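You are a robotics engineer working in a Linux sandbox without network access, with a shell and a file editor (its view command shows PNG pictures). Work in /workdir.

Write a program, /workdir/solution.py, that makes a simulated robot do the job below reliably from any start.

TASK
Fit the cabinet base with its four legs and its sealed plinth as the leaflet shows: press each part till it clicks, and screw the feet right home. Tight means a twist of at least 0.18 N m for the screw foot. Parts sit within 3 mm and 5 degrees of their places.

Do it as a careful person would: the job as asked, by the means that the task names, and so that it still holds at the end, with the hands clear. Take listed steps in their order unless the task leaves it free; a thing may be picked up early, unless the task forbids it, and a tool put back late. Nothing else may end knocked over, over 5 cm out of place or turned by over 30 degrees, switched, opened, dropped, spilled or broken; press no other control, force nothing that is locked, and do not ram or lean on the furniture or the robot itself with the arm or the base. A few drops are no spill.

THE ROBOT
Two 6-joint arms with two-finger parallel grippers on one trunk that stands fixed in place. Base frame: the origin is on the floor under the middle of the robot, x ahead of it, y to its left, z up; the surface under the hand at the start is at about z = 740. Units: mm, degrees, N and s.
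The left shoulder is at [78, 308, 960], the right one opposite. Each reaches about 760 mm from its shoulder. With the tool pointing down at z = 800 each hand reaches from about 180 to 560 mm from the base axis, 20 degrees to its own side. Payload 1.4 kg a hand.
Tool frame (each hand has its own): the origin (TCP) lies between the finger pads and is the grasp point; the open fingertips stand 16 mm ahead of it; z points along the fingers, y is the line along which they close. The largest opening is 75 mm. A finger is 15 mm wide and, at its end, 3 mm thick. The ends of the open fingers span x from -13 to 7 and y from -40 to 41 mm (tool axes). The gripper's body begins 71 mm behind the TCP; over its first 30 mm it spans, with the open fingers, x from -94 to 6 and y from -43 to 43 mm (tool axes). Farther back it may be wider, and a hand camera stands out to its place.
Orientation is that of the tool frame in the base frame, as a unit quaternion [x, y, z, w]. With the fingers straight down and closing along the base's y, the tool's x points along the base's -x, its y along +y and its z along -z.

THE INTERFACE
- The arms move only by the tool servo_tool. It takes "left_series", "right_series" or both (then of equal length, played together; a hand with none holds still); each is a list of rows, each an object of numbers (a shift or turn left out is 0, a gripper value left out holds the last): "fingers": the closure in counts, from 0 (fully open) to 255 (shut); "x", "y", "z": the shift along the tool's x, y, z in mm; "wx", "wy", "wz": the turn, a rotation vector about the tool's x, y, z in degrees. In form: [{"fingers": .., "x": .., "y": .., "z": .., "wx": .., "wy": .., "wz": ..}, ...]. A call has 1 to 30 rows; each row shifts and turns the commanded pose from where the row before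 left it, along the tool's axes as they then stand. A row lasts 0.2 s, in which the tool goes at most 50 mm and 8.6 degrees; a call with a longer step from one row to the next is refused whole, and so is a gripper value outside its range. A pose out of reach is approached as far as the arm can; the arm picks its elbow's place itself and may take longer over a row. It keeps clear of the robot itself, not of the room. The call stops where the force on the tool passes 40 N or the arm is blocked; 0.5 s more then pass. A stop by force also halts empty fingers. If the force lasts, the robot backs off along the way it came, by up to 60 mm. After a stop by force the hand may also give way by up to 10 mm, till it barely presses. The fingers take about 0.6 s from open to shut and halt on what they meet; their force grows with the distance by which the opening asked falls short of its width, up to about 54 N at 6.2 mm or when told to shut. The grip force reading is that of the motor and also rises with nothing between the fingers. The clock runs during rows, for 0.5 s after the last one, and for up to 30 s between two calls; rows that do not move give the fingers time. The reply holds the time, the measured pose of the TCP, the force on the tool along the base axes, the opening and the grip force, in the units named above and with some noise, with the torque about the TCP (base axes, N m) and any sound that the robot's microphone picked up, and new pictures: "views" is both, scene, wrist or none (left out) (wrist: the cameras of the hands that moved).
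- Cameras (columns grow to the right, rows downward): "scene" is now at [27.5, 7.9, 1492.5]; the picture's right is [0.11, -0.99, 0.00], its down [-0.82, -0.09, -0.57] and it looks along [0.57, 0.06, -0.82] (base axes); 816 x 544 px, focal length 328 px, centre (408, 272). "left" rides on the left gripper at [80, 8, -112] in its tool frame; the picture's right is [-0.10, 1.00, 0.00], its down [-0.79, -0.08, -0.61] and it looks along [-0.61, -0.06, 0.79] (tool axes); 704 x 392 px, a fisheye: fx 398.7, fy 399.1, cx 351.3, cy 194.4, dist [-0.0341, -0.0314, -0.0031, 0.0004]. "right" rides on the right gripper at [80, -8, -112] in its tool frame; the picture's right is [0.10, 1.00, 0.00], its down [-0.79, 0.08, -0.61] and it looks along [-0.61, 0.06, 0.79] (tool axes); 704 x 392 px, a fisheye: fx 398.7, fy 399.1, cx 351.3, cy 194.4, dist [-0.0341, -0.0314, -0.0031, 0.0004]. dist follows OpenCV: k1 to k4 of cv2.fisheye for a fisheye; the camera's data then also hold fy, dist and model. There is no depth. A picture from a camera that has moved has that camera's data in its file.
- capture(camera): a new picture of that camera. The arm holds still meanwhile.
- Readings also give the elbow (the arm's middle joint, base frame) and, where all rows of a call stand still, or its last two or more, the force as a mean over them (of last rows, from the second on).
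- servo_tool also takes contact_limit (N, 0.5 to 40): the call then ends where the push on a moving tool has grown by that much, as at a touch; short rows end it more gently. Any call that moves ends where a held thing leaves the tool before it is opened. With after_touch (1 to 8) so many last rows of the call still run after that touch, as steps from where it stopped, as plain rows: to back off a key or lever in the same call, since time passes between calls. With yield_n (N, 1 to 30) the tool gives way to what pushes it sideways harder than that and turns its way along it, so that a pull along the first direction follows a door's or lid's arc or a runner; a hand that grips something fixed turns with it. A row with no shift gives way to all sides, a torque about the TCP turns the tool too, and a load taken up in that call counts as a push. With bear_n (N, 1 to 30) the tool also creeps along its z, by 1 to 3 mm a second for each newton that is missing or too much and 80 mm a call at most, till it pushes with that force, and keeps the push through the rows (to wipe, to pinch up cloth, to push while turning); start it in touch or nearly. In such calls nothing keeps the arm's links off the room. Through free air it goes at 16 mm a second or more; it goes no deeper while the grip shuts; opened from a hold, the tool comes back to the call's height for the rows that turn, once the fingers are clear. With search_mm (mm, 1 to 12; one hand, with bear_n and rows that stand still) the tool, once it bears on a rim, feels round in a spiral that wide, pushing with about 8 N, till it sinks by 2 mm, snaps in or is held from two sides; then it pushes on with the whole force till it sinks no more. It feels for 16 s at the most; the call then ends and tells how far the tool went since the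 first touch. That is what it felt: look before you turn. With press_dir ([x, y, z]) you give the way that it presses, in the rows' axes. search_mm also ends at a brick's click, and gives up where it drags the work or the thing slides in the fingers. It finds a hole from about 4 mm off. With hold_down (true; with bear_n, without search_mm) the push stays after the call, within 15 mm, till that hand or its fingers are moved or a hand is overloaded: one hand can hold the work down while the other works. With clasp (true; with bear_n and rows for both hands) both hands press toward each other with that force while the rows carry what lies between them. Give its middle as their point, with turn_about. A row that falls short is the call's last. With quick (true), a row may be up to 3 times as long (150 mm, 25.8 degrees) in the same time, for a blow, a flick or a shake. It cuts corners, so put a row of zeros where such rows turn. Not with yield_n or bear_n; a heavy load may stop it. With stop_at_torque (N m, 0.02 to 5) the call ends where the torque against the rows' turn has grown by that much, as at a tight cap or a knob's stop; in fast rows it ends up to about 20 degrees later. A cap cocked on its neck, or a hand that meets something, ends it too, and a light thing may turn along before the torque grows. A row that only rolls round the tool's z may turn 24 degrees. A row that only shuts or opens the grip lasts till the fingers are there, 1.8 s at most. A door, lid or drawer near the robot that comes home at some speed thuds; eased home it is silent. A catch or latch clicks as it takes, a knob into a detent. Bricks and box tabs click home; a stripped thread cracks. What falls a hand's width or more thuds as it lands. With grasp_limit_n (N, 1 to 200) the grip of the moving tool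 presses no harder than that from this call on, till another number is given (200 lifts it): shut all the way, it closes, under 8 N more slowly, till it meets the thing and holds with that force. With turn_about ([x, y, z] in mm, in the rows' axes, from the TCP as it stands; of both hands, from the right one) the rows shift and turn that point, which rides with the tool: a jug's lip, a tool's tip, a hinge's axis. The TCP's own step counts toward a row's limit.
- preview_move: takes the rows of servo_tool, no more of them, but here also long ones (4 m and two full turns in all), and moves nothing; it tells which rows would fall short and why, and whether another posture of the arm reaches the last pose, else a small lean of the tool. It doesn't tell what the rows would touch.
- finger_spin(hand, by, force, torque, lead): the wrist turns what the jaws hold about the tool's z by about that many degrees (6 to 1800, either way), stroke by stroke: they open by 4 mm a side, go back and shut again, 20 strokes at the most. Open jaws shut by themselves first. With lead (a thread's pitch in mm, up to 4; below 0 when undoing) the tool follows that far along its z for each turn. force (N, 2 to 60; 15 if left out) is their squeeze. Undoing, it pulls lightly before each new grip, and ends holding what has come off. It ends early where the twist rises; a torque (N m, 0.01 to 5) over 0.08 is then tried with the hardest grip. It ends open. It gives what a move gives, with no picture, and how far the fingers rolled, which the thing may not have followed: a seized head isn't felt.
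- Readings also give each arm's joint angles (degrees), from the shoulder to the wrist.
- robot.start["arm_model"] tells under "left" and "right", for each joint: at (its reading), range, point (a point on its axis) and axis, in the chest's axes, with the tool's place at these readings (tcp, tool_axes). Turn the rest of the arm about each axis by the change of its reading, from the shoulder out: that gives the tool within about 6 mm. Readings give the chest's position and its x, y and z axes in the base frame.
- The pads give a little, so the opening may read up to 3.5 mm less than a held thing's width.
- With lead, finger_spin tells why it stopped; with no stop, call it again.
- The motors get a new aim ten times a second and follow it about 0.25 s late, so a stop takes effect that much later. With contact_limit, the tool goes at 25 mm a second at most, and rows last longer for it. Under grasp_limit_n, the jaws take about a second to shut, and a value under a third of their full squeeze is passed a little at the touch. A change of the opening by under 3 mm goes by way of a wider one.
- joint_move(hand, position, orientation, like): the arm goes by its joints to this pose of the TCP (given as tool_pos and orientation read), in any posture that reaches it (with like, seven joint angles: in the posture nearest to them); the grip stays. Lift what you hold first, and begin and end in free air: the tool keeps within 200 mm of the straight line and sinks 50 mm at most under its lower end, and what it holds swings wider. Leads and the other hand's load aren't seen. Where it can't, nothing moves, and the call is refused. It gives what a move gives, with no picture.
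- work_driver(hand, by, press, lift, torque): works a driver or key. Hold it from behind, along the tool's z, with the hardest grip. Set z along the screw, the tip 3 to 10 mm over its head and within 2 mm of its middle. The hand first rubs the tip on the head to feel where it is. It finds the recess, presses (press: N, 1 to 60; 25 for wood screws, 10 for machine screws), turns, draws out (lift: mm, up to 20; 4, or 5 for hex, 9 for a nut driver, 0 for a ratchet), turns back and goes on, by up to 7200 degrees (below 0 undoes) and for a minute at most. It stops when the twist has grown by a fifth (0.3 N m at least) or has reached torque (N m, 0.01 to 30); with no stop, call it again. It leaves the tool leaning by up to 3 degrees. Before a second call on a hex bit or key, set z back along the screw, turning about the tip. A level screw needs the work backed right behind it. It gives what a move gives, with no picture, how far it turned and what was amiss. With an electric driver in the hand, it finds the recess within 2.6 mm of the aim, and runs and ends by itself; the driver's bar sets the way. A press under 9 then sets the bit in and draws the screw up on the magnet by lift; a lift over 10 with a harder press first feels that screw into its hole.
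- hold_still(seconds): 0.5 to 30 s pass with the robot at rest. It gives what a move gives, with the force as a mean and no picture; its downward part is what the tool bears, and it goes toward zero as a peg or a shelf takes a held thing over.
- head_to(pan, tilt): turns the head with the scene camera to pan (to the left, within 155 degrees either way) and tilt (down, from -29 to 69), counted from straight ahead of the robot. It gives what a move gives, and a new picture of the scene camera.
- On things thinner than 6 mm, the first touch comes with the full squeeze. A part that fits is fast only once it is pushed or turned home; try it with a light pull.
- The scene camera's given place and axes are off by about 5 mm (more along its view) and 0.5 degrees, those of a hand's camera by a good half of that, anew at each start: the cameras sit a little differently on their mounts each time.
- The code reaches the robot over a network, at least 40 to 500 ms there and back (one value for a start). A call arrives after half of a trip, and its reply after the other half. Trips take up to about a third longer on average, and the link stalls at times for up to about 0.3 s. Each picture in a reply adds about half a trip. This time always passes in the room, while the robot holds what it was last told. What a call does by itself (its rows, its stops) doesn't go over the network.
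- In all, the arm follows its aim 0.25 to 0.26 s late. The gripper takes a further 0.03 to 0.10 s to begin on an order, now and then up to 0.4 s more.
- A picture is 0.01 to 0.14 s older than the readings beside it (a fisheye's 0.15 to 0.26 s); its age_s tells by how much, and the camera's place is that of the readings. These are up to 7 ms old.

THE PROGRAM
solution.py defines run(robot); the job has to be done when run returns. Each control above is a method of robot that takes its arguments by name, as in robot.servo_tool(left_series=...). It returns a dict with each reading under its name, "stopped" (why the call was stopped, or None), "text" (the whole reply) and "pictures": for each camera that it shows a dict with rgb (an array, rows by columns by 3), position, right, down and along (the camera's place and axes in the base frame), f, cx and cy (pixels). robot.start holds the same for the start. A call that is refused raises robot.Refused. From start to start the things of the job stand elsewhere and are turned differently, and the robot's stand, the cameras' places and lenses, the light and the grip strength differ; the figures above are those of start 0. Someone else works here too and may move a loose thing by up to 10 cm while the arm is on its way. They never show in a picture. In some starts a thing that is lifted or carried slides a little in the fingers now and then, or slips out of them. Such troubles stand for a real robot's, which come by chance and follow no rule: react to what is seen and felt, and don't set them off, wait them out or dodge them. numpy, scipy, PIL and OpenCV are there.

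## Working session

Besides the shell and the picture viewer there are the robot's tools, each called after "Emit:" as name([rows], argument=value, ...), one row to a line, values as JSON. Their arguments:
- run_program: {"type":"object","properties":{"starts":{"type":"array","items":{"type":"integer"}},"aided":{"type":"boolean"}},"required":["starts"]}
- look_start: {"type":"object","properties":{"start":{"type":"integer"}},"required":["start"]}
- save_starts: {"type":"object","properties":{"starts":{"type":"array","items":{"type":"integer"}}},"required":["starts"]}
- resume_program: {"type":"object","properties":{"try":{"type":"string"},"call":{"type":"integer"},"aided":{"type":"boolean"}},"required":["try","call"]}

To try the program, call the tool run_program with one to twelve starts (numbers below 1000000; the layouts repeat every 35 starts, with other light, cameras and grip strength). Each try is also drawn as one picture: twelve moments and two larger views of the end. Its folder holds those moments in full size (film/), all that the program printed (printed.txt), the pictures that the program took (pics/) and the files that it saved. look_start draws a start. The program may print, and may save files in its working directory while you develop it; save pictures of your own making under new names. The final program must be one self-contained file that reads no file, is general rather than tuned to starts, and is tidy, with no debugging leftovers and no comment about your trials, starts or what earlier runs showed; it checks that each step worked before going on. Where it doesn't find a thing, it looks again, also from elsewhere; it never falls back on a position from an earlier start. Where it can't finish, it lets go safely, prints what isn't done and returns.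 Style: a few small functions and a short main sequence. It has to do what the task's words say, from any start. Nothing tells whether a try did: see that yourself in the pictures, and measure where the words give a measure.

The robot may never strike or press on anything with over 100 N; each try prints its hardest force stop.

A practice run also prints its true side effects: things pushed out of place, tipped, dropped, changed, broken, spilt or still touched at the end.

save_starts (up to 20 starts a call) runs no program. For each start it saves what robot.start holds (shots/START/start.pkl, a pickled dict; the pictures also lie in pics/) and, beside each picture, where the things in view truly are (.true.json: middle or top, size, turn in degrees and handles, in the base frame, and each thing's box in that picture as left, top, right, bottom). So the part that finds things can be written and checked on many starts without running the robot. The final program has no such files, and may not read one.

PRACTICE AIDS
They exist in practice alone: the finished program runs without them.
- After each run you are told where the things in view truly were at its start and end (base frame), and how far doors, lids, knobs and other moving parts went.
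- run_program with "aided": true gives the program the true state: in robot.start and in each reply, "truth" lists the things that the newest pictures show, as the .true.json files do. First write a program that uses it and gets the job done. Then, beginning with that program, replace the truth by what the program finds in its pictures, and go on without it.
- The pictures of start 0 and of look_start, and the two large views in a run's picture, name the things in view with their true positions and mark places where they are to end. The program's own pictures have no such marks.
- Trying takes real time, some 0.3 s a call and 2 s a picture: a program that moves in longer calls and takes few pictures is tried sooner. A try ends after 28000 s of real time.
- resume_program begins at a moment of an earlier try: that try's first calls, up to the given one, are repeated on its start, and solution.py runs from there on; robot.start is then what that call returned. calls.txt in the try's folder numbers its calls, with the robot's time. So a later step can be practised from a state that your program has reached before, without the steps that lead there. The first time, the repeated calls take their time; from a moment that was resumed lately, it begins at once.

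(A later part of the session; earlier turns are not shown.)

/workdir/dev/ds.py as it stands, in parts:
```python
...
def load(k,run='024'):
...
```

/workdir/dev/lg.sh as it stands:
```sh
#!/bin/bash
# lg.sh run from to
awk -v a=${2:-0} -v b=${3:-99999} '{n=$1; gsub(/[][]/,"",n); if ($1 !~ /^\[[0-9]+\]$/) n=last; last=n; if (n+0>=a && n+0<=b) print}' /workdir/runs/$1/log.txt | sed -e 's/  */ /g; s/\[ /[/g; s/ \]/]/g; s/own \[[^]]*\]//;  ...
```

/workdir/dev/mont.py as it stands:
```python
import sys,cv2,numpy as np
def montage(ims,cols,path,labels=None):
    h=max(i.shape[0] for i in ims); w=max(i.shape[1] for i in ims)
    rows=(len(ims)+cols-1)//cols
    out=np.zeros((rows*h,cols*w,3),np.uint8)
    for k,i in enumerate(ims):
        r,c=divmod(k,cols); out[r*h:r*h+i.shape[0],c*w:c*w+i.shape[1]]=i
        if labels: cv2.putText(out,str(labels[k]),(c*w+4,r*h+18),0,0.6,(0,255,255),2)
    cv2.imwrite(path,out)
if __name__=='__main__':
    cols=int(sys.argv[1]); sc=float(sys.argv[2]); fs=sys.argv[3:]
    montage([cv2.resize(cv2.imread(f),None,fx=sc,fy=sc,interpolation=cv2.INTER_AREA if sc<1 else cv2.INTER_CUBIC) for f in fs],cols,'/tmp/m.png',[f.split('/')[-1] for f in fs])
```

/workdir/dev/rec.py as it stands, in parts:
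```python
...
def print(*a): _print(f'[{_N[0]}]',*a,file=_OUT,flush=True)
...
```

```bash
cd /workdir; W=200 dev/lg.sh 025_start2 410 680 | grep -v -E "^\[[0-9]+\] panel" | head -150
```

```text
[410] wind 231 0.02 0.5 [2.4 0.8 1.4]
[415] inspect screw foot 0.73 [0.1 -0.1 -11.2 -0.7 -0.8 11.3] ([([432, -136, 853], 163, 0)], [([377, -26], -85.0)])
[418] wind 231 0.04 0.5 [2.3 1. 2.]
[423] inspect screw foot 0.73 [0. -0.1 6.3 -0.8 -0.7 8.2] ([([432, -136, 849], -67, 0)], [([377, -26], -85.0)])
[426] wind 231 0.07 0.7 [2.1 0.5 2.3]
[431] inspect screw foot 0.73 [0.1 -0.1 2.1 -0.6 -0.7 5.1] ([([432, -137, 846], 63, 0)], [([377, -26], -85.0)])
[434] wind 231 0.13 0.9 [1.5 -0.1 1.8]
[439] inspect screw foot 0.73 [0.1 -0. -2.1 -0.5 -0.7 1.9] ([([432, -137, 843], -166, 0)], [([377, -26], -85.0)])
[441] wind 66 0.05 0.3 [-2. -0.4 0.9]
[442] wind 78 0.09 0.5 [-4.4 -2.6 0.]
[443] wind 90 0.07 0.4 [-0.5 -0.1 1.2]
[444] wind 102 0.06 0.6 [-3.4 -1.6 -1.3]
[445] wind 114 0.09 0.8 [0.5 1.1 0.6]
[446] wind 126 0.07 0.8 [0. 0.6 1.5]
[447] wind 138 0.09 0.8 [3. 0.3 2.7]
[448] wind 150 0.01 0.6 [3.7 2.7 2.2]
[449] wind 162 0.03 0.6 [2.4 1. 1.1]
[450] wind 174 0.06 0.9 [-0.2 1.3 0.6]
[451] wind 186 0.04 0.8 [-0.6 0.8 1.4]
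[452] wind 198 0.06 0.9 [1.9 1. 2.3]
[453] wind 210 0.01 1.1 [-0.3 0.3 1.5]
[454] wind 222 0.05 1.1 [-0.8 -0.9 4.1]
[455] wind 231 0.19 1.1 [-0.1 0.2 1.8]
[460] inspect screw foot 0.75 [0.1 -0. -6.7 -0.6 -0.9 -1.3] ([([432, -137, 840], -36, 0)], [([377, -26], -85.0)])
[463] wind 1 0.16 0.8 [-0.6 -3.3 0.5]
[464] wind 13 0.25 1.6 [-2.1 -2.8 0.]
[465] wind 17 0.34 1.8 [-2.1 -4.8 0.7]
[466] wind 21 0.32 2.0 [-1.2 -3.4 0.7]
[467] wind 25 0.44 2.2 [-3. -3.1 0.5]
[468] >> ['stopped in row 2 (right hand): the torque grew by the amount asked; the commanded pose is now the measured one'] stopped in row 2 (right hand): the torque grew by the amount asked; the comm
[468] wind 26 0.15 0.0 [-0.2 -1.2 0.]
[469] >> ['stopped in row 3 (right hand): the torque grew by the amount asked; the commanded pose is now the measured one'] stopped in row 3 (right hand): the torque grew by the amount asked; the comm
[469] wind 27 -0.24 0.0 [1.9 3.4 3.1]
[470] >> ['stopped in row 3 (right hand): the torque grew by the amount asked; the commanded pose is now the measured one'] stopped in row 3 (right hand): the torque grew by the amount asked; the comm
[470] wind 31 -0.11 0.0 [2.6 3. 3.6]
[471] >> ['stopped in row 3 (right hand): the torque grew by the amount asked; the commanded pose is now the measured one'] stopped in row 3 (right hand): the torque grew by the amount asked; the comm
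[471] wind 35 -0.09 0.0 [1. 1.2 2.7]
[472] >> ['stopped in row 3 (right hand): the torque grew by the amount asked; the commanded pose is now the measured one'] stopped in row 3 (right hand): the torque grew by the amount asked; the comm
[472] wind 36 0.0 0.0 [0.9 1.9 3.]
[473] >> ['stopped in row 3 (right hand): the torque grew by the amount asked; the commanded pose is now the measured one'] stopped in row 3 (right hand): the torque grew by the amount asked; the comm
[473] wind 39 -0.08 0.0 [2.6 2.3 3.]
[474] >> ['stopped in row 3 (right hand): the torque grew by the amount asked; the commanded pose is now the measured one'] stopped in row 3 (right hand): the torque grew by the amount asked; the comm
[474] wind 42 -0.14 0.0 [1. 1.2 2.7]
[475] >> ['stopped in row 3 (right hand): the torque grew by the amount asked; the commanded pose is now the measured one'] stopped in row 3 (right hand): the torque grew by the amount asked; the comm
[475] wind 45 -0.15 0.0 [0.2 0.8 3.]
[476] >> ['stopped in row 3 (right hand): the torque grew by the amount asked; the commanded pose is now the measured one'] stopped in row 3 (right hand): the torque grew by the amount asked; the comm
[476] wind 48 -0.15 0.0 [1.8 1.8 3.5]
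[477] >> ['stopped in row 3 (right hand): the torque grew by the amount asked; the commanded pose is now the measured one'] stopped in row 3 (right hand): the torque grew by the amount asked; the comm
[477] wind 51 -0.03 0.0 [0.9 1.1 2.8]
[478] >> ['stopped in row 3 (right hand): the torque grew by the amount asked; the commanded pose is now the measured one'] stopped in row 3 (right hand): the torque grew by the amount asked; the comm
[478] wind 53 0.06 0.0 [-1.6 0. 2.4]
[479] >> ['stopped in row 3 (right hand): the torque grew by the amount asked; the commanded pose is now the measured one'] stopped in row 3 (right hand): the torque grew by the amount asked; the comm
[479] wind 54 0.18 0.0 [-0.3 0.2 -0.6]
[480] >> ['stopped in row 2 (right hand): the torque grew by the amount asked; the commanded pose is now the measured one'] stopped in row 2 (right hand): the torque grew by the amount asked; the comm
[480] wind 55 0.11 0.0 [-0.6 -1.3 0.4]
[481] >> ['stopped in row 3 (right hand): the torque grew by the amount asked; the commanded pose is now the measured one'] stopped in row 3 (right hand): the torque grew by the amount asked; the comm
[481] wind 56 0.16 0.0 [-1.1 -0.5 1.7]
[482] >> ['stopped in row 2 (right hand): the torque grew by the amount asked; the commanded pose is now the measured one'] stopped in row 2 (right hand): the torque grew by the amount asked; the comm
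[482] wind 57 0.06 0.0 [-1. -0.6 0.4]
[483] >> ['stopped in row 3 (right hand): the torque grew by the amount asked; the commanded pose is now the measured one'] stopped in row 3 (right hand): the torque grew by the amount asked; the comm
[483] wind 58 0.15 0.0 [0.4 0.9 2.1]
[484] >> ['stopped in row 3 (right hand): the torque grew by the amount asked; the commanded pose is now the measured one'] stopped in row 3 (right hand): the torque grew by the amount asked; the comm
[484] wind 59 0.01 0.0 [0. -0.4 0.]
[485] >> ['stopped in row 3 (right hand): the torque grew by the amount asked; the commanded pose is now the measured one'] stopped in row 3 (right hand): the torque grew by the amount asked; the comm
[485] wind 60 0.05 0.0 [-0.5 -0.7 1.5]
[486] >> ['stopped in row 3 (right hand): the torque grew by the amount asked; the commanded pose is now the measured one'] stopped in row 3 (right hand): the torque grew by the amount asked; the comm
[486] wind 61 0.09 0.0 [-0.9 0.1 1.7]
[487] >> ['stopped in row 3 (right hand): the torque grew by the amount asked; the commanded pose is now the measured one'] stopped in row 3 (right hand): the torque grew by the amount asked; the comm
[487] wind 62 0.2 0.0 [-1.8 -0.4 1.3]
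[488] >> ['stopped in row 3 (right hand): the torque grew by the amount asked; the commanded pose is now the measured one'] stopped in row 3 (right hand): the torque grew by the amount asked; the comm
[488] wind 63 0.16 0.0 [-0.2 0.4 1.2]
[489] >> ['stopped in row 3 (right hand): the torque grew by the amount asked; the commanded pose is now the measured one'] stopped in row 3 (right hand): the torque grew by the amount asked; the comm
[489] wind 64 0.15 0.0 [-2.1 -0.1 0.3]
[490] >> ['stopped in row 3 (right hand): the torque grew by the amount asked; the commanded pose is now the measured one'] stopped in row 3 (right hand): the torque grew by the amount asked; the comm
[490] wind 65 0.2 0.0 [-0.5 -0.1 1.8]
[491] >> ['stopped in row 3 (right hand): the torque grew by the amount asked; the commanded pose is now the measured one'] stopped in row 3 (right hand): the torque grew by the amount asked; the comm
[491] wind 66 0.23 0.0 [-1.6 -0.9 -0.3]
[492] >> ['stopped in row 3 (right hand): the torque grew by the amount asked; the commanded pose is now the measured one'] stopped in row 3 (right hand): the torque grew by the amount asked; the comm
[492] wind 67 0.17 0.0 [0. 1.2 0.9]
[493] >> ['stopped in row 3 (right hand): the torque grew by the amount asked; the commanded pose is now the measured one'] stopped in row 3 (right hand): the torque grew by the amount asked; the comm
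[493] wind 68 0.11 0.0 [0.2 -0.9 1.2]
[494] >> ['stopped in row 3 (right hand): the torque grew by the amount asked; the commanded pose is now the measured one'] stopped in row 3 (right hand): the torque grew by the amount asked; the comm
[494] wind 69 0.07 0.0 [0.4 -0.8 0.6]
[495] >> ['stopped in row 3 (right hand): the torque grew by the amount asked; the commanded pose is now the measured one'] stopped in row 3 (right hand): the torque grew by the amount asked; the comm
[495] wind 70 0.12 0.0 [0.2 -0.7 1.]
[496] >> ['stopped in row 3 (right hand): the torque grew by the amount asked; the commanded pose is now the measured one'] stopped in row 3 (right hand): the torque grew by the amount asked; the comm
[496] wind 71 0.09 0.0 [-0.1 -0.4 0.9]
[497] >> ['stopped in row 3 (right hand): the torque grew by the amount asked; the commanded pose is now the measured one'] stopped in row 3 (right hand): the torque grew by the amount asked; the comm
[497] wind 72 0.13 0.0 [0. -0.2 2.]
[498] >> ['stopped in row 3 (right hand): the torque grew by the amount asked; the commanded pose is now the measured one'] stopped in row 3 (right hand): the torque grew by the amount asked; the comm
[498] wind 73 0.17 0.0 [-0.8 0.7 1.5]
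[499] >> ['stopped in row 3 (right hand): the torque grew by the amount asked; the commanded pose is now the measured one'] stopped in row 3 (right hand): the torque grew by the amount asked; the comm
[499] wind 74 0.2 0.0 [-0.3 0.2 1.8]
[500] >> ['stopped in row 3 (right hand): the torque grew by the amount asked; the commanded pose is now the measured one'] stopped in row 3 (right hand): the torque grew by the amount asked; the comm
[500] wind 75 0.13 0.0 [-0.5 0.7 2.2]
[501] >> ['stopped in row 3 (right hand): the torque grew by the amount asked; the commanded pose is now the measured one'] stopped in row 3 (right hand): the torque grew by the amount asked; the comm
[501] wind 76 0.21 0.0 [-0.9 0.7 1.8]
[502] >> ['stopped in row 3 (right hand): the torque grew by the amount asked; the commanded pose is now the measured one'] stopped in row 3 (right hand): the torque grew by the amount asked; the comm
[502] wind 77 0.14 0.0 [1.1 0.8 0.3]
[503] >> ['stopped in row 3 (right hand): the torque grew by the amount asked; the commanded pose is now the measured one'] stopped in row 3 (right hand): the torque grew by the amount asked; the comm
[503] wind 78 0.2 0.0 [-1. 0.4 0.7]
[504] >> ['stopped in row 3 (right hand): the torque grew by the amount asked; the commanded pose is now the measured one'] stopped in row 3 (right hand): the torque grew by the amount asked; the comm
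[504] wind 79 0.25 0.0 [-1.6 -0.4 0.]
[505] >> ['stopped in row 3 (right hand): the torque grew by the amount asked; the commanded pose is now the measured one'] stopped in row 3 (right hand): the torque grew by the amount asked; the comm
[505] wind 80 0.23 0.0 [-1.1 0. 2.5]
[506] >> ['stopped in row 3 (right hand): the torque grew by the amount asked; the commanded pose is now the measured one'] stopped in row 3 (right hand): the torque grew by the amount asked; the comm
[506] wind 81 0.16 0.0 [0. -0.3 1.1]
[507] >> ['stopped in row 3 (right hand): the torque grew by the amount asked; the commanded pose is now the measured one'] stopped in row 3 (right hand): the torque grew by the amount asked; the comm
[507] wind 82 0.2 0.0 [0.6 1.6 1.7]
[508] >> ['stopped in row 3 (right hand): the torque grew by the amount asked; the commanded pose is now the measured one'] stopped in row 3 (right hand): the torque grew by the amount asked; the comm
[508] wind 83 0.23 0.0 [-0.1 -0.7 1.8]
[509] >> ['stopped in row 3 (right hand): the torque grew by the amount asked; the commanded pose is now the measured one'] stopped in row 3 (right hand): the torque grew by the amount asked; the comm
[509] wind 84 0.22 0.0 [-1. 0.1 1.1]
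[510] >> ['stopped in row 3 (right hand): the torque grew by the amount asked; the commanded pose is now the measured one'] stopped in row 3 (right hand): the torque grew by the amount asked; the comm
[510] wind 85 0.23 0.0 [-1.2 -0.5 0.8]
[511] >> ['stopped in row 3 (right hand): the torque grew by the amount asked; the commanded pose is now the measured one'] stopped in row 3 (right hand): the torque grew by the amount asked; the comm
[511] wind 86 0.13 0.0 [0.2 0.9 1.]
[512] >> ['stopped in row 3 (right hand): the torque grew by the amount asked; the commanded pose is now the measured one'] stopped in row 3 (right hand): the torque grew by the amount asked; the comm
[512] wind 87 0.18 0.0 [0. 0.4 1.]
[513] >> ['stopped in row 3 (right hand): the torque grew by the amount asked; the commanded pose is now the measured one'] stopped in row 3 (right hand): the torque grew by the amount asked; the comm
[513] wind 88 0.23 0.0 [-0.8 0.5 1.7]
[514] >> ['stopped in row 3 (right hand): the torque grew by the amount asked; the commanded pose is now the measured one'] stopped in row 3 (right hand): the torque grew by the amount asked; the comm
[514] wind 89 0.22 0.0 [-1.2 0. 1.2]
[515] >> ['stopped in row 3 (right hand): the torque grew by the amount asked; the commanded pose is now the measured one'] stopped in row 3 (right hand): the torque grew by the amount asked; the comm
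[515] wind 90 0.23 0.0 [-0.3 0.4 1.1]
[516] >> ['stopped in row 3 (right hand): the torque grew by the amount asked; the commanded pose is now the measured one'] stopped in row 3 (right hand): the torque grew by the amount asked; the comm
[516] wind 91 0.09 0.0 [-1. 1. 1.]
[517] >> ['stopped in row 3 (right hand): the torque grew by the amount asked; the commanded pose is now the measured one'] stopped in row 3 (right hand): the torque grew by the amount asked; the comm
[517] wind 92 -0.04 0.0 [1.1 2. 1.7]
[518] >> ['stopped in row 3 (right hand): the torque grew by the amount asked; the commanded pose is now the measured one'] stopped in row 3 (right hand): the torque grew by the amount asked; the comm
[518] wind 93 0.04 0.0 [-0.4 0.7 2.8]
[519] >> ['stopped in row 3 (right hand): the torque grew by the amount asked; the commanded pose is now the measured one'] stopped in row 3 (right hand): the torque grew by the amount asked; the comm
[519] wind 94 0.1 0.0 [0.4 0.7 0.4]
[520] >> ['stopped in row 3 (right hand): the torque grew by the amount asked; the commanded pose is now the measured one'] stopped in row 3 (right hand): the torque grew by the amount asked; the comm
[520] wind 95 0.06 0.0 [0.7 0.8 0.4]
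[521] >> ['stopped in row 3 (right hand): the torque grew by the amount asked; the commanded pose is now the measured one'] stopped in row 3 (right hand): the torque grew by the amount asked; the comm
[521] wind 96 0.1 0.0 [-0.6 -0.1 -0.1]
[522] >> ['stopped in row 3 (right hand): the torque grew by the amount asked; the commanded pose is now the measured one'] stopped in row 3 (right hand): the torque grew by the amount asked; the comm
[522] wind 97 0.15 0.0 [-0.3 0.7 1.6]
[523] >> ['stopped in row 3 (right hand): the torque grew by the amount asked; the commanded pose is now the measured one'] stopped in row 3 (right hand): the torque grew by the amount asked; the comm
[523] wind 98 0.23 0.0 [-4.6 -0.7 -0.1]
[524] >> ['stopped in row 3 (right hand): the torque grew by the amount asked; the commanded pose is now the measured one'] stopped in row 3 (right hand): the torque grew by the amount asked; the comm
[524] wind 99 0.02 0.0 [-2.1 -0.3 -0.3]
[525] >> ['stopped in row 3 (right hand): the torque grew by the amount asked; the commanded pose is now the measured one'] stopped in row 3 (right hand): the torque grew by the amount asked; the comm
[525] wind 100 0.07 0.0 [0.5 0. 0.2]
[526] >> ['stopped in row 3 (right hand): the torque grew by the amount asked; the commanded pose is now the measured one'] stopped in row 3 (right hand): the torque grew by the amount asked; the comm
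[526] wind 101 -0.02 0.0 [0.2 1.8 2.]
[527] >> ['stopped in row 3 (right hand): the torque grew by the amount asked; the commanded pose is now the measured one'] stopped in row 3 (right hand): the torque grew by the amount asked; the comm
[527] wind 102 0.08 0.0 [-1.3 -0.3 -0.5]
[528] >> ['stopped in row 3 (right hand): the torque grew by the amount asked; the commanded pose is now the measured one'] stopped in row 3 (right hand): the torque grew by the amount asked; the comm
```

```bash
cd /workdir; grep -l crack runs/025_*/log.txt; W=150 dev/lg.sh 025_start1 103 293 | grep -v -E "False$|\] panel" | head -70
```

```text
[103] == t 272.0 cpu 48 home 0
[103] choose leg socket [[50, 48, 49, 44], [27, 22, 23, 23], [27, 38, 26, 45], [25, 40, 24, 42]] [3, 13, 10, 10] [20, 16, 14, 13] (3, 1, 0, 2)
[103] plan leg socket right [115. -100.] pitch 30 [4.5 0. 16.3] 38
[105] pick leg socket right [194. -367.2 772.5] 2 0.69 [-0.4 0.7 -0. 0.1 -0.7 1.5]
[111] grip 36.8 [0.2 -0.3 -0. -2.2 -0.7 -1.3]
[113] inhand 0.71 [0.2 1.5 -0. -1.8 -0. -0.7] 36.8
[115] inhand 0.75 [1.2 -3.5 0. -0.4 -0. -1.3] 36.8
[116] poised [-1.2 -1.3 -1.3] rot [-0.1 0.3 0.4] F [0.4 0.4 0.7] [([227, -170, 778], -60, 0)]
[118] inhand 0.75 [0.1 -0.1 -0. 0.1 -0.1 0.4] 36.8
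[118] poised [-0.4 -0. 0.1] rot [0.2 -0.2 0.] F [-0.1 -0.8 0.8] [([227, -169, 779], -60, 0)]
[119] dip 0 [-0.1 -0.4 7.] rot [-0. -0.2 -0.1] F [-0.1 0. 0.6] 
[120] bear 0 [0.5 0.1 1.6] rot [-0.1 -0.4 -0.3] F [0.2 -0.6 1.5] 
[121] push 4 [0.9 0.1 1.3] rot [0. -0.3 -0.4] F [-2.7 -2. 3.7] 
[122] >> ['heard: snap'] None
[122] push 8 [1.7 1. -1.] rot [0.1 -0.5 -0.3] F [-0.5 -2.6 5.7] 
[126] gone screw foot [623.1 -347.7 758.6] 0.0
[133] looked left 1 32 2 [0.]
[143] looked right 2 84 4 [0. 0.]
[144] part screw foot 0.84 [622.3 -347.3 758.5] 0 True
[145] == t 368.6 cpu 58 home 1
[145] choose leg socket [[27, 22, 23], [27, 38, 26], [25, 40, 24]] [13, 10, 10] [20, 15, 14] (1, 0, 2)
[145] plan leg socket left [-115. -100.] pitch 0 [-0. 0. 17.5] 38
[147] pick leg socket left [371.6 367.1 765.4] 17 0.63 [1. -2.7 -0. -0.9 0.4 2.]
[150] grip 36.2 [-0.1 -0. -0.1 -0.4 0.1 -0.2]
[152] inhand 0.7 [-0. 0.2 -0. -0.4 0. -1.] 36.2
[154] >> ['heard: thud', 'stopped in row 2 (left hand): the held thing left the tool; the commanded pose is now the measured one'] stopped in row 2 (l
[154] Setback: the left arm was stopped in row 2 (left hand): the held thing left the tool; the commanded pose is now the measured one
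[154] 7 ['run', 'work', 'fit_next', 'put_in', 'hover', 'travel', 'follow']
[163] looked left 2 50 0 [1.4 1.4]
[168] looked right 1 60 2 [0.]
[174] looked left 3 114 2 [1.4 1. 1.]
[180] looked right 2 88 2 [0. 0.]
[181] part leg socket 0.53 [504. 430.3 756.8] 4 True
[224] looked left 31 608 20 [0. 0. 0. 0. 0. 0. 0. 0. 0. 0. 0. 0. 0. 0.4 0. 0. 0. 0. 1. 1. 0.6 0. 1. 1. 0. 0.6 0. 1. 1. 1.4 0.]
[291] looked right 59 1012 31 [0. 0. 0. 0. 0. 0. 0. 0. 0. 0. 0. 0. 0. 0. 0. 0. 0. 0.5 1.4 1.4 0. 0. 0. 0. 0. 1. 1.4 0. 1.4 0.6 0. 1.4 0. 1.4 1. 1. 1.4
 1.4 1. 0. 0.6 0. 0. 0. 0. 1.4 1.]
[292] part leg socket 0.71 [225.3 62.4 765.6] 1 True
[293] == t 756.4 cpu 106 home 1
[293] choose leg socket [[27, 22, 25], [27, 38, 29], [22, 22, 23]] [13, 10, 14] [20, 15, 14] (1, 0, 2)
[293] plan leg socket left [-115. -100.] pitch 0 [-0. 0. 17.5] 38
```

```bash
cd /workdir; for a in "2 96 141" "3 290 301" "7 185 267" "7 336 346" "8 243 270" ; do set -- $a; echo "--- $a"; W=150 dev/lg.sh 025_start$1 $2 $3 | grep -v -E "False$|^ " | tail -22; done
```

```text
--- 2 96 141
[96] == t 245.9 cpu 44 home 0
[96] choose leg socket [[20, 39, 19, 33], [28, 35, 29, 30], [51, 40, 42, 36], [36, 36, 37, 35]] [10, 10, 4, 7] [19, 15, 19, 19] (2, 0, 3, 1)
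[96] plan leg socket right [115. 45.] pitch 30 [-4.5 0. 16.3] 38
[98] pick leg socket right [535.4 -210.5 758.5] 1 0.62 [1. 0.4 0. 0.1 0.3 -1.2]
[101] grip 47.1 [-0.1 0.1 0.5 1. -0.8 0.9]
[101] Setback: the leg socket is not where it was
[101] 6 ['run', 'work', 'fit_next', 'put_in', 'pick_up', 'take_hold']
[118] looked right 2 78 4 [0. 0.]
[119] part leg socket 0.65 [534.1 -209.4 758.2] 1 True
[120] == t 302.2 cpu 53 home 0
[120] choose leg socket [[20, 39, 19, 33], [28, 35, 29, 30], [51, 40, 42, 36], [36, 37, 38, 41]] [10, 10, 4, 7] [19, 15, 19, 19] (2, 0, 3, 1)
[120] plan leg socket right [115. 45.] pitch 30 [-4.5 0. 16.3] 38
[122] pick leg socket right [534.1 -209.4 758.2] 1 0.09 [-0.1 0.3 0. 2.8 -0. 0.2]
[122] Setback: the leg socket is not where it was
[122] 6 ['run', 'work', 'fit_next', 'put_in', 'pick_up', 'look_again']
[139] looked right 2 77 4 [0. 0.]
[140] part leg socket 0.68 [545.6 -275.8 758.5] 1 True
[141] == t 352.1 cpu 62 home 0
[141] choose leg socket [[20, 39, 19, 33], [28, 35, 29, 30], [51, 40, 42, 36], [37, 34, 35, 33]] [10, 10, 4, 10] [19, 15, 19, 19] (2, 0, 3, 1)
[141] plan leg socket right [115. 45.] pitch 0 [-0. 0. 17.5] 38
--- 3 290 301
[290] == t 684.3 cpu 158 home 5
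[290] choose leg tube [[24, 22, 45], [26, 20, 19], [21, 19, 40]] [10, 9, 12] [18, 16, 18] (0, 2, 1)
[290] plan leg tube left [-115. -100.] pitch 0 [-0. 0. 33.] 32
[293] pick leg tube left [285.6 170.8 785.9] 5 0.72 [3.8 3.4 0. -0.9 2.6 -0.7]
[297] grip 30.8 [-0.4 -0.1 0.2 -0.8 -0.5 0.1]
[299] inhand 0.67 [-0.5 -0.1 -0. 0. -0.1 1.3] 30.8
[301] panel 0.33 [0. 0. 0.4 -0.9 3.4 0.3]
[301] Setback: the panel is not where it was
[301] 7 ['run', 'work', 'fit_next', 'put_in', 'hover', 'sight', 'panel_in']
--- 7 185 267
[248] panel 0.65 [-0. -0. -0. 0.1 0.2 -0.]
[248] inhand 0.59 [0. 0. -0. 0. -0. 0.] 30.1
[248] poised [0. -0.1 0.1] rot [-0. 0.2 0.3] F [0.6 -0.7 0.7] [([470, -238, 825], -72, 1)]
[249] dip 7 [-1.8 1.3 17.1] rot [0. 0.1 0.3] F [1.9 -0.1 5.6] 
[250] bear 7 [-1.9 1.2 16.7] rot [-0. 0.1 0.3] F [3.1 0.8 9.4] 
[252] poised [-1.1 1.6 0.3] rot [0. -0.1 0.] F [-0.1 0.4 0.6] [([471, -240, 825], -73, 0)]
[254] panel 0.64 [0. 0. -0. 0.2 0.2 0.1]
[254] inhand 0.62 [-0.1 0. -0. 0. 0. -0.] 30.1
[254] poised [-0.1 -0. -0.3] rot [-0.2 0.2 0.] F [-0.2 0.1 1.3] [([473, -242, 824], -73, 1)]
[255] dip 8 [0.3 -3.8 11.5] rot [-0.5 0.3 0.1] F [-0.5 0.6 0.5] 
[256] bear 8 [-0.4 -3.9 4.] rot [-0.5 0.7 0.1] F [0. -0.4 0.8] 
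[257] push 4 [1. -1.8 -0.7] rot [-0.3 0. 0.1] F [3.6 -0.2 5.] 
[258] push 8 [1.2 -2.1 -1.2] rot [-0.3 -0.2 0.2] F [3.7 0.2 10.3] 
[259] push 12 [0.8 -2.1 -1.8] rot [-0.3 -0.1 0.2] F [2.4 -0.7 12.5] 
[260] push 16 [0.5 -2.1 -2.5] rot [-0.4 -0. 0.1] F [0.4 -1.1 15.9] 
[261] push 20 [0.6 -1.9 -3.] rot [-0.2 -0. 0.2] F [-1.4 -1.5 17.7] 
[262] push 24 [0.5 -1.7 -3.6] rot [-0.2 0.1 0.1] F [-1.8 -1.6 21.6] 
[263] push 28 [0.1 -1.6 -4.3] rot [0. 0.2 0.1] F [0.4 -1.6 25.6] 
[267] panel 0.57 [-0. 0. -0. 0.1 -1.3 -0.1]
[267] inspect leg tube 0.21 [-0. 0. 0. -0.5 0.2 -1.8] ([], [([426, -96], -90.0)])
[267] Setback: the leg tube is not where it was
[267] 4 ['run', 'work', 'fit_next', 'inspect']
--- 7 336 346
[336] == t 755.8 cpu 107 home 6
[336] choose leg tube [[26, 20], [57, 59]] [14, 9] [16, 18] (1, 0)
[336] plan leg tube right [-115. 45.] pitch 60 [-7.8 0. 28.5] 32
[338] pick leg tube right [438.6 -292. 782.1] 90 0.67 [0.2 -0.9 -0. 1.9 -0.2 0.3]
[341] grip 30.1 [-0.1 0.4 0.2 0.5 -0. 0.7]
[343] inhand 0.76 [0.4 0.8 -0. 1.1 0.4 -1.2] 30.1
[346] panel 0.0 [-0. 0. 0. 0. 0. 0.]
[346] Setback: the panel is not where it was
[346] 7 ['run', 'work', 'fit_next', 'put_in', 'hover', 'sight', 'panel_in']
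--- 8 243 270
[249] grip 30.3 [-0.1 0.1 0.2 2.1 -0.9 0.1]
[251] inhand 0.73 [0.5 -0.4 -0. 2.2 0. -0.4] 30.3
[253] panel 0.49 [-0. -0. 0.7 2.9 0.7 0.1]
[253] inhand 0.64 [0. 0.1 -0. 0.3 0. -0.6] 30.3
[254] poised [-0.9 -2.3 -0.7] rot [-0.5 0.2 0.3] F [0.4 -0.6 1.2] [([271, -220, 824], -23, 1)]
[255] poised [0.1 -1.8 0.4] rot [-0.2 0.1 -0.1] F [0.3 -0.3 1.1] [([272, -219, 825], -23, 1)]
[257] panel 0.55 [0. -0. 0. 0.7 -0.1 -0.2]
[257] inhand 0.66 [-0. 0.1 -0. 0.1 -0. -0.2] 30.3
[257] poised [-0.1 0.3 -0.3] rot [-0.1 0.1 0.1] F [0.2 0.6 0.5] [([271, -218, 824], -23, 0)]
[258] dip 0 [-0.2 0. 11.8] rot [-0.1 -0. 0.1] F [0.2 -0.3 0.5] 
[259] bear 0 [-0.9 -0.6 8.5] rot [-0.1 0.1 0.] F [0.1 0. 1.3] 
[260] push 4 [2.4 0.4 5.] rot [0.3 -0.5 -0.4] F [-0.3 0.4 0.4] 
[261] push 8 [1.7 -0. -2.3] rot [0.1 -0.3 -0.3] F [0.4 -0.4 0.5] 
[262] push 12 [0.6 -0.4 -7.] rot [0.2 -0.3 -0.2] F [-0.1 0.3 4.7] 
[263] push 16 [0.7 -0.3 -7.2] rot [0.2 -0.3 -0.2] F [0.5 0.1 7.2] 
[264] push 20 [0.6 -0.2 -7.5] rot [0.2 -0.2 -0.2] F [0.1 0.3 11.] 
[265] push 24 [0.7 -0.2 -7.6] rot [0.2 -0.2 -0.2] F [0.1 -0.1 15.6] 
[266] push 28 [0.7 -0.3 -7.8] rot [0.2 -0.2 -0.2] F [-0.1 -0.2 19.4] 
[270] panel 0.5 [-0. 0.1 -0.1 0.6 -0.9 0.2]
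[270] inspect leg tube 0.11 [0. -0. -0. -0.3 -0. 17.7] ([([273, -229, 779], -26, 0)], [([364, -42], -87.0)])
[270] Setback: the leg tube is not where it was
[270] 4 ['run', 'work', 'fit_next', 'inspect']
```

```bash
cd /workdir; cat > dev/pt.py <<'E'
import pickle,sys,numpy as np
# moves of things over time, from the truth
for r in sys.argv[1:]:
    L,V=pickle.load(open(f'runs/{r}/log.pkl','rb')); last=None; out=[]
    for n,(name,k,rep) in enumerate(L,1):
        for t in rep.get('truth') or []:
            if 'panel' in t['name']:
                c=(*t['centre'][:2],t['yaw'])
                if last is None or abs(np.array(c)-last).max()>1.5: out.append((n,c)); last=np.array(c)
    print(r,out)
E
python3 dev/pt.py 025_start{1,3,5,7,8,11,14,16,19,22}; W=130 dev/lg.sh 025_start7 185 200 | head -14;  W=130 dev/lg.sh 025_start8 240 250 | head; cat dev/mr.py
```

```text
025_start1 [(1, (328.0, -54.0, -90.0))]
025_start3 [(1, (329.0, -52.0, -88.0)), (264, (328.0, -54.0, -88.0))]
025_start5 [(1, (426.0, 54.0, -83.0))]
025_start7 [(1, (426.0, -96.0, -90.0))]
025_start8 [(1, (364.0, -41.0, -87.0))]
025_start11 [(1, (320.0, -94.0, -86.0))]
025_start14 [(1, (311.0, -101.0, -94.0))]
025_start16 [(1, (420.0, -64.0, -91.0))]
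025_start19 [(1, (389.0, 13.0, -93.0))]
025_start22 [(1, (380.0, -87.0, -91.0))]
[185] == t 418.5 cpu 53 home 4
[185] choose leg tube [[30, 33, 20, 38], [36, 23, 21, 20], [31, 28, 20, 28], [34, 23, 22, 20]] [15, 9, 16, 9] [18, 10, 18, 11] (0,
[185] plan leg tube right [115. 45.] pitch 0 [-0. 0. 33.] 32
[188] pick leg tube right [296.7 -328.2 786.3] 0 0.75 [-0.3 -0.3 0. 1.4 -0.1 -1.]
[192] grip 30.4 [0.3 0.2 0.1 0.1 -0.1 -0.4]
[194] inhand 0.65 [0.4 -0.7 0. 1. 0.2 -0.2] 30.4
[196] panel 0.58 [-0.1 0.3 -1.2 -0.2 1.4 -0.1]
[196] inhand 0.61 [-0.1 -0. 0. 0.1 -0. -0.1] 30.4
[197] poised [-1.8 -2.3 -0.] rot [-0.2 0.1 -0.1] F [-1.4 -0.1 1.1] [([471, -244, 824], -72, 1)]
[199] panel 0.64 [-0.1 -0.2 -0.2 -0.3 -0.2 -0.2]
[199] inhand 0.61 [-0.1 0.1 -0. -0.1 -0. 0.1] 30.4
[199] poised [1.2 -1. 1.6] rot [0.1 0. 0.] F [0. 1.1 0.3] [([473, -242, 826], -72, 1)]
[242] panel moved [0.4 -0.3 -0.6 53.3 0.6 -0.6]
[243] == t 571.0 cpu 103 home 6
[243] choose leg tube [[40, 40], [27, 20]] [5, 9] [18, 15] (0, 1)
[243] plan leg tube right [115. -100.] pitch 0 [-0. 0. 33.] 32
[246] pick leg tube right [321.1 -584.2 780.5] 0 0.74 [0.2 -0. 0. -0.1 -0.5 0.3]
[249] grip 30.3 [-0.1 0.1 0.2 2.1 -0.9 0.1]
import sys,cv2
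from mont import montage
cols=int(sys.argv[1]); sc=float(sys.argv[2]); fs=sys.argv[3:]
def ld(f):
    i=cv2.imread(f)
    if 'left' in f or 'right' in f: i=i[::-1,::-1]
    return cv2.resize(i,None,fx=sc,fy=sc,interpolation=cv2.INTER_AREA if sc<1 else cv2.INTER_CUBIC)
montage([ld(f) for f in fs],cols,'/tmp/m.png',[f.split('/')[-1] for f in fs])
```

```bash
cd /workdir; python3 dev/mr.py 4 1 runs/025_start3/d0301_tb.jpg runs/025_start14/d0267_tb.jpg runs/025_start7/d0346_tb.jpg runs/025_start2/d0098_p.jpg runs/025_start14/d0119_h0.jpg runs/025_start14/d0146_h0.jpg runs/025_start14/d0174_h0.jpg runs/025_start7/d0199_tb.jpg; W=140 dev/lg.sh 025_start14 109 120;  W=140 dev/lg.sh 025_start14 133 147; python3 - <<'E'
import pickle
L,V=pickle.load(open('runs/025_start2/log.pkl','rb'))
for n in range(97,104):
    r=L[n-1][2]; print(n,L[n-1][0],r['t'],r.get('right_grip_width'),r.get('right_grasp_force'),r.get('right_tool_pos'),[ (t['centre'],t['tilt']) for t in r.get('truth') or [] if 'socket' in t['name']])
E
```

```text
[109] == t 249.9 cpu 55 home 0
[109] choose leg socket [[24, 22, 23, 26], [23, 21, 22, 25], [27, 43, 27, 53], [26, 48, 24, 49]] [9, 10, 10, 11] [20, 13, 14, 10] (1, 3, 0, 
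[109] plan leg socket right [115. -100.] pitch 0 [-0. 0. 17.5] 38
[111] pick leg socket right [346.5 -613.7 759.7] 1 0.69 [0.2 -2.1 -0. -0.1 -0.7 0.]
[114] grip 36.1 [-0.5 0.3 -0.1 0.1 0.8 0.7]
[116] inhand 0.68 [-0.2 1.5 -0. 0.7 -0.3 -0.8] 36.1
[119] panel 0.58 [0.2 0.2 -0.2 1.4 1.6 1.3]
[119] inhand 0.21 [-0.3 -0.5 -0. -0.1 0.1 0.1] 36.1
[119] Setback: the leg socket has moved in the fingers
[119] 7 ['run', 'work', 'fit_next', 'put_in', 'hover', 'sight', 'check_grip']
[133] == t 304.2 cpu 64 home 0
[133] choose leg socket [[24, 22, 23, 26], [25, 24, 28, 31], [27, 43, 27, 55], [26, 48, 24, 51]] [9, 9, 10, 11] [20, 13, 15, 10] (3, 1, 0, 2
[133] plan leg socket right [115. -100.] pitch 0 [-0. 0. 17.5] 38
[135] pick leg socket right [231.1 -413.6 773.5] 2 0.69 [1.1 -1.7 -0. 0.5 0.2 -0.3]
[138] grip 37.0 [-0.1 0.4 -0.3 1.5 -1.2 1.6]
[140] inhand 0.67 [0. 1.4 -0. 2.3 -0.1 1.3] 37.0
[143] panel 0.57 [-0. 0.1 0.1 -0.2 -0.3 0.3]
[143] inhand 0.26 [0.1 1.1 -0. 0. 0.1 -0.2] 37.0
[144] poised [-1. -2. -0.7] rot [0. 0.1 -0.1] F [-0.8 -0.9 1.] [([204, -211, 779], -47, 0)]
[146] panel 0.56 [0.1 -0. 0.3 -0.6 -0.2 0.2]
[146] inhand 0.08 [-0.1 0.4 -0. 0.3 -0. -0.] 37.0
[146] Setback: the leg socket has moved in the fingers
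[146] 7 ['run', 'work', 'fit_next', 'put_in', 'enter', 'sight', 'check_grip']
97 servo_tool 259.8 74.9 0.1 [537.1, -204.6, 828.9] [([297.0, 493.0, 757.0], 0), ([228.0, -334.0, 771.0], 0), ([551.0, 302.0, 757.0], 0), ([541.0, -210.0, 757.0], 0)]Traceback (most recent call last):
  File "<stdin>", line 4, in <module>
KeyError: 't'
```

View /tmp/m.png

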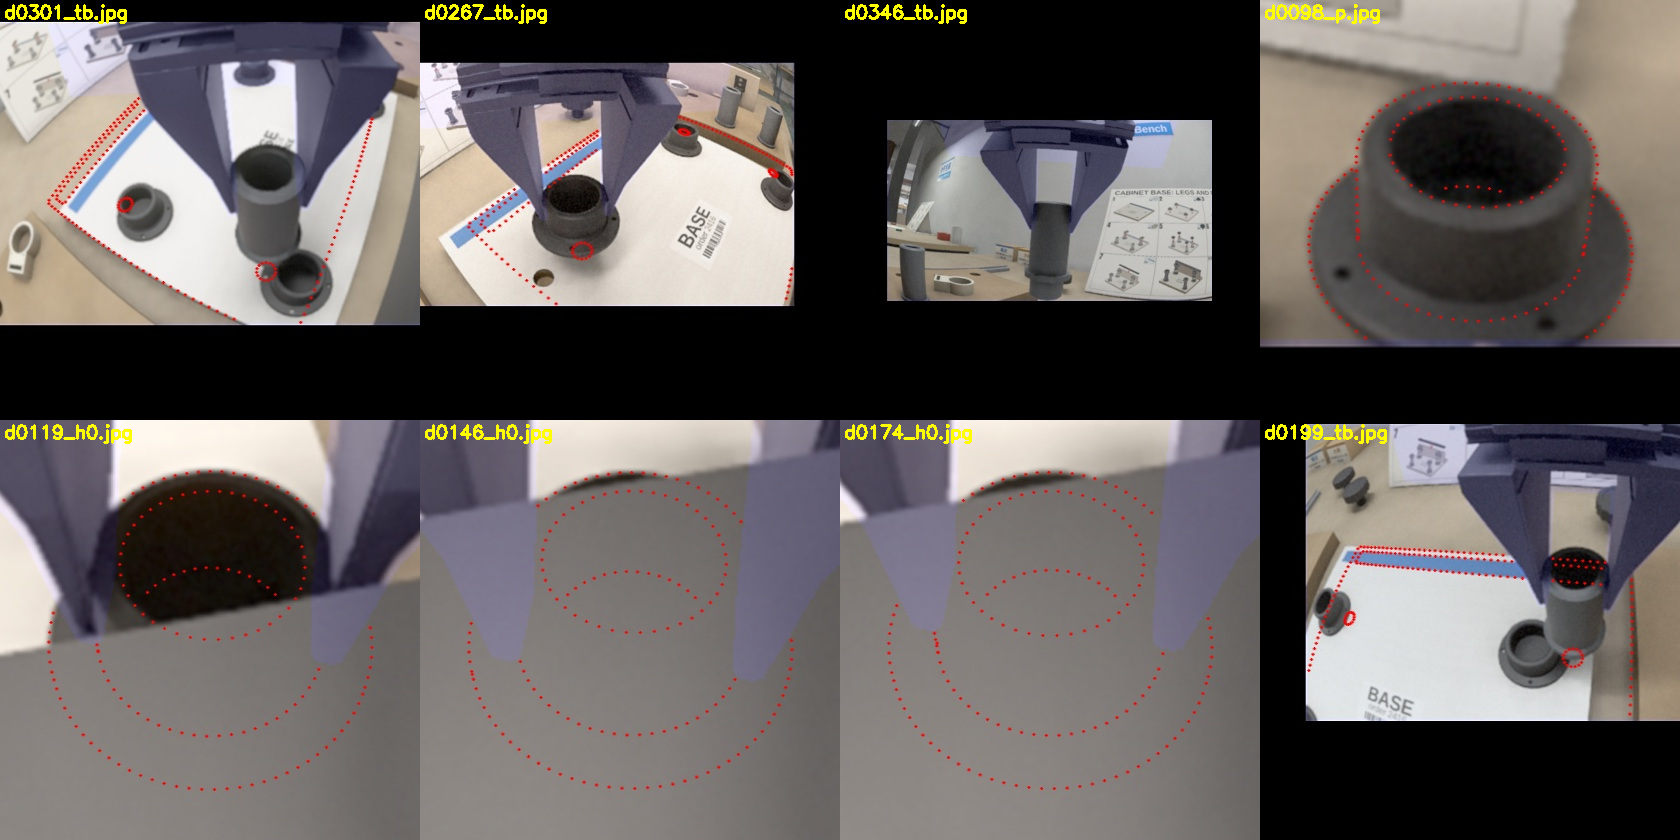

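```bash
cd /workdir; python3 - <<'E'
import pickle
L,V=pickle.load(open('runs/025_start2/log.pkl','rb'))
for n in range(97,107):
    r=L[n-1][2]; print(n,L[n-1][0],r.get('t'),r.get('right_grip_width'),r.get('right_grasp_force'),r.get('right_tool_pos'),r.get('right_force'),[ (t['centre'],t['tilt']) for t in r.get('truth') or [] if 'socket' in t['name'] and t['centre'][0]>500 and t['centre'][1]<0])
E
for a in "5 305 364" "16 345 356" "22 250 283"; do set -- $a; echo "--- $a"; W=150 dev/lg.sh 025_start$1 $2 $3 | grep -v -E "False$|^ |\] panel|push|bear" | tail -32; done; grep -h "panel moved" runs/025_*/log.txt | wc -l;  grep "panel moved" runs/025_start{16,22,5,11,19}/log.txt
```

```text
97 servo_tool 259.8 74.9 0.1 [537.1, -204.6, 828.9] [-2.5, -0.7, 0.0] [([541.0, -210.0, 757.0], 0)]
98 capture None None None None None [([541.0, -210.0, 757.0], 0)]
99 servo_tool 262.7 58.1 0.1 [538.4, -208.9, 776.2] [-0.3, -0.1, 1.1] [([541.0, -210.0, 757.0], 0)]
100 servo_tool 264.1 47.1 59.0 [538.4, -208.9, 775.7] [-1.5, 0.1, 0.3] [([541.0, -208.0, 758.0], 7)]
101 servo_tool 265.2 47.1 59.5 [538.5, -208.8, 775.7] [-1.0, 0.1, 1.8] [([541.0, -208.0, 758.0], 7)]
102 servo_tool 266.2 47.1 59.2 [538.5, -208.8, 775.7] [-1.1, -1.0, 1.7] [([541.0, -208.0, 758.0], 7)]
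103 servo_tool 267.1 47.1 58.7 [538.5, -208.8, 775.7] [-1.4, -1.0, 2.6] [([541.0, -208.0, 758.0], 7)]
104 servo_tool 268.5 47.1 58.8 [538.9, -208.9, 776.2] [-1.3, -0.9, -0.8] [([541.0, -208.0, 758.0], 7)]
105 servo_tool 269.9 66.9 0.0 [538.9, -208.8, 776.3] [-1.1, -0.8, 0.5] [([540.0, -210.0, 757.0], 0)]
106 servo_tool 271.9 66.9 0.1 [539.5, -210.9, 824.5] [-0.4, 1.4, -2.1] [([540.0, -210.0, 757.0], 0)]
--- 5 305 364
[305] == t 576.1 cpu 85 home 9
[305] choose plinth clip [[37]] [14] [19] (0,)
[305] plan plinth clip left [-115. 45.] pitch 15 [-0. -2.3 11.2] 39.5
[309] pick plinth clip left [552.6 281.4 773.] 0 0.8 [-0.1 -0. -0.2 4.6 -1.8 -0.9]
[312] grip 38.1 [0. 0.1 -0.1 0.1 -0.4 0.2]
[314] inhand 0.59 [0.2 -0.3 -0.7 -0. 1.1 -0.9] 38.1
[316] inhand 0.68 [0.4 -0. 0.5 0.2 0. -0.4] 38.1
[318] inhand 0.62 [-0.8 0.2 0.1 0. -0.5 0.9] 38.1
[318] poised [0.1 -0.3 3.2] rot [-0.3 0.1 0.2] F [0. 0.7 0.7] [([465, 174, 858], -83, 1)]
[319] dip 0 [0.5 -0.8 53.4] rot [-0.1 0. 0.2] F [0.9 0.8 2.9] 
[328] inspect plinth clip 0.73 [-0.1 0. -15.1 0.4 -0.3 -2.2] ([([465, 174, 794], -84, 0)], [([426, 54], -83.0)])
[328] Setback: a plinth clip is not quite home
[328] 3 ['run', 'work', 'fit_next']
[336] == t 629.8 cpu 88 home 9
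[338] inspect plinth clip 0.76 [0. 0. -0.9 0.4 -1.1 -1.3] ([([465, 174, 794], -84, 0)], [([426, 54], -83.0)])
[342] grip 37.4 [0.4 -0.3 -0.3 -2.1 -0.2 -1.1]
[350] inspect plinth clip 0.75 [0. -0. -24. 0.2 -0.2 -1.3] ([([466, 174, 794], -90, 0)], [([426, 54], -84.0)])
[350] Setback: a plinth clip is not quite home
[350] 3 ['run', 'work', 'fit_next']
[358] == t 662.8 cpu 90 home 9
[360] inspect plinth clip 0.77 [-0. 0. -54. 0.4 -0.8 -1.5] ([([466, 174, 794], -90, 0)], [([426, 54], -84.0)])
[364] Setback: the plinth clip is not where it was
[364] 5 ['run', 'work', 'fit_next', 'take_again', 'take_hold']
--- 16 345 356
[345] inhand 0.71 [0. -0.1 0. -0. 0. 0.] 30.2
[345] poised [1.2 -0.3 0.3] rot [0.1 -0.6 -0.1] F [1. -0.9 0.5] [([467, 100, 824], -106, 0)]
[347] inhand 0.71 [0. 0.1 0. 0.1 0. -0.1] 30.2
[347] poised [-0.2 -0.8 0.8] rot [-0.2 0.2 -0.1] F [-0.5 0.9 1.6] [([466, 99, 824], -106, 1)]
[348] dip 10 [-4. -1.4 10.8] rot [-0.2 0.3 0.] F [-0.1 0.4 0.1] 
[352] inhand 0.74 [-0. -0. 0. 0. 0. 0.] 30.2
[352] poised [-0.4 0.2 -0.3] rot [0.2 0. 0.2] F [0.5 -0.1 1.] [([471, 101, 823], -106, 1)]
[353] dip 11 [3.3 -0.5 12.6] rot [0.2 -0. 0.2] F [-0.4 0.3 0.6] 
[355] Setback: the leg tube does not go in
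[355] 5 ['run', 'work', 'fit_next', 'put_in', 'enter']
--- 22 250 283
[250] poised [-1.5 -0. -0.5] rot [-0.1 0.1 0.1] F [-0.9 1.4 0.9] [([427, 1, 779], -127, 1)]
[252] inhand 0.68 [-0. 0.1 0. 0. -0. -0.] 36.7
[252] poised [-0.2 -0.2 0.3] rot [0. -0.1 0.1] F [-1.3 0.9 0.4] [([428, 2, 780], -127, 1)]
[253] dip 8 [1.6 -3.6 10.3] rot [0.3 -0.3 0.2] F [0.1 0.3 3.9] 
[256] poised [-0.4 1.6 -1.6] rot [-0.2 0.3 -0.2] F [-1.5 1.5 0.3] [([429, 8, 778], -128, 1)]
[257] poised [0.9 -1.6 2.1] rot [0.2 -0.3 0.1] F [-0.3 1.2 0.4] [([429, 5, 782], -127, 1)]
[258] poised [-1.2 1.9 -1.3] rot [0. 0.2 -0.1] F [-0.2 1.2 1.2] [([428, 9, 778], -128, 1)]
[259] poised [1.6 -1.6 0.7] rot [0.3 -0.3 -0.2] F [0.1 -1. -0.3] [([430, 5, 780], -128, 1)]
[261] inhand 0.67 [0. -0. 0. -0. 0. -0.] 36.7
[261] poised [0.7 0. 1.3] rot [0.1 0. 0.1] F [-1. 0.3 1.9] [([429, 7, 781], -128, 1)]
[262] dip 9 [1.3 3.1 10.3] rot [0. 0.1 0.] F [2.8 -1.4 4.] 
[265] poised [-1.3 1.1 -1.3] rot [-0.2 0. -0.1] F [-0.2 0.5 0.8] [([423, 4, 778], -128, 1)]
[266] poised [-1.4 0.9 -2.3] rot [-0.5 0.1 -0.] F [-0.8 0.8 0.1] [([423, 3, 777], -128, 1)]
[268] inhand 0.68 [-0. -0. 0. 0. 0. -0.] 36.7
[268] poised [0.8 -0.5 1.1] rot [0.1 -0.3 0.3] F [-0.5 0.3 1.3] [([426, 2, 781], -127, 1)]
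[270] inhand 0.68 [0. 0.1 0. 0. -0. -0.] 36.7
[270] poised [0.1 -1. 1.3] rot [0.2 0.1 0.1] F [1.7 -0.2 0.2] [([425, 2, 781], -128, 1)]
[271] poised [0.8 -1.1 1.3] rot [-0. -0.1 -0.1] F [0.8 0.4 0.5] [([425, 2, 781], -128, 1)]
[272] dip 10 [-1.7 -2.4 10.3] rot [-0. -0.1 -0.1] F [1.4 -0.4 3.3] 
[275] poised [-0.6 1.7 -0.8] rot [-0.1 0.1 0.1] F [-0.7 0.3 1.2] [([430, 4, 779], -128, 1)]
[276] poised [-1.2 1. -1.1] rot [-0.4 0.4 -0.2] F [-1. 1. 0.] [([429, 4, 779], -128, 1)]
[277] poised [-2. 0.2 0.1] rot [-0.2 -0.1 0.1] F [-1.5 1.1 0.3] [([429, 3, 780], -128, 1)]
[278] poised [1.6 0. 1.2] rot [0.3 0. -0.1] F [0.6 0.9 -0.4] [([432, 3, 781], -128, 1)]
[279] poised [0.7 -1.4 0.7] rot [0.2 0.1 0.3] F [0.3 -0.3 0.5] [([431, 2, 780], -127, 1)]
[280] dip 11 [3.5 -3.2 10.4] rot [0.2 -0. 0.3] F [-0.4 0.8 3.9] 
[282] Setback: the leg socket does not go in
[282] 5 ['run', 'work', 'fit_next', 'put_in', 'enter']
21
runs/025_start16/log.txt:[252] panel moved [ -0.2   0.9   0.3 -51.3  -0.3  -0.4]
runs/025_start16/log.txt:[368] panel moved [ 0.1  0.1  0.2 51.7 -0.8  0.4]
runs/025_start22/log.txt:[190] panel moved [ 0.   3.7  1.4 23.8 -0.8  3. ]
runs/025_start22/log.txt:[295] panel moved [ -0.   -0.   -0.1 -25.4  -0.9   1.4]
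runs/025_start11/log.txt:[151] panel moved [ 0.8  5.9  0.4  9.5  9.4 -9.4]
runs/025_start11/log.txt:[226] panel moved [ 0.2  3.6  0.3  1.  -2.1  6.6]
```

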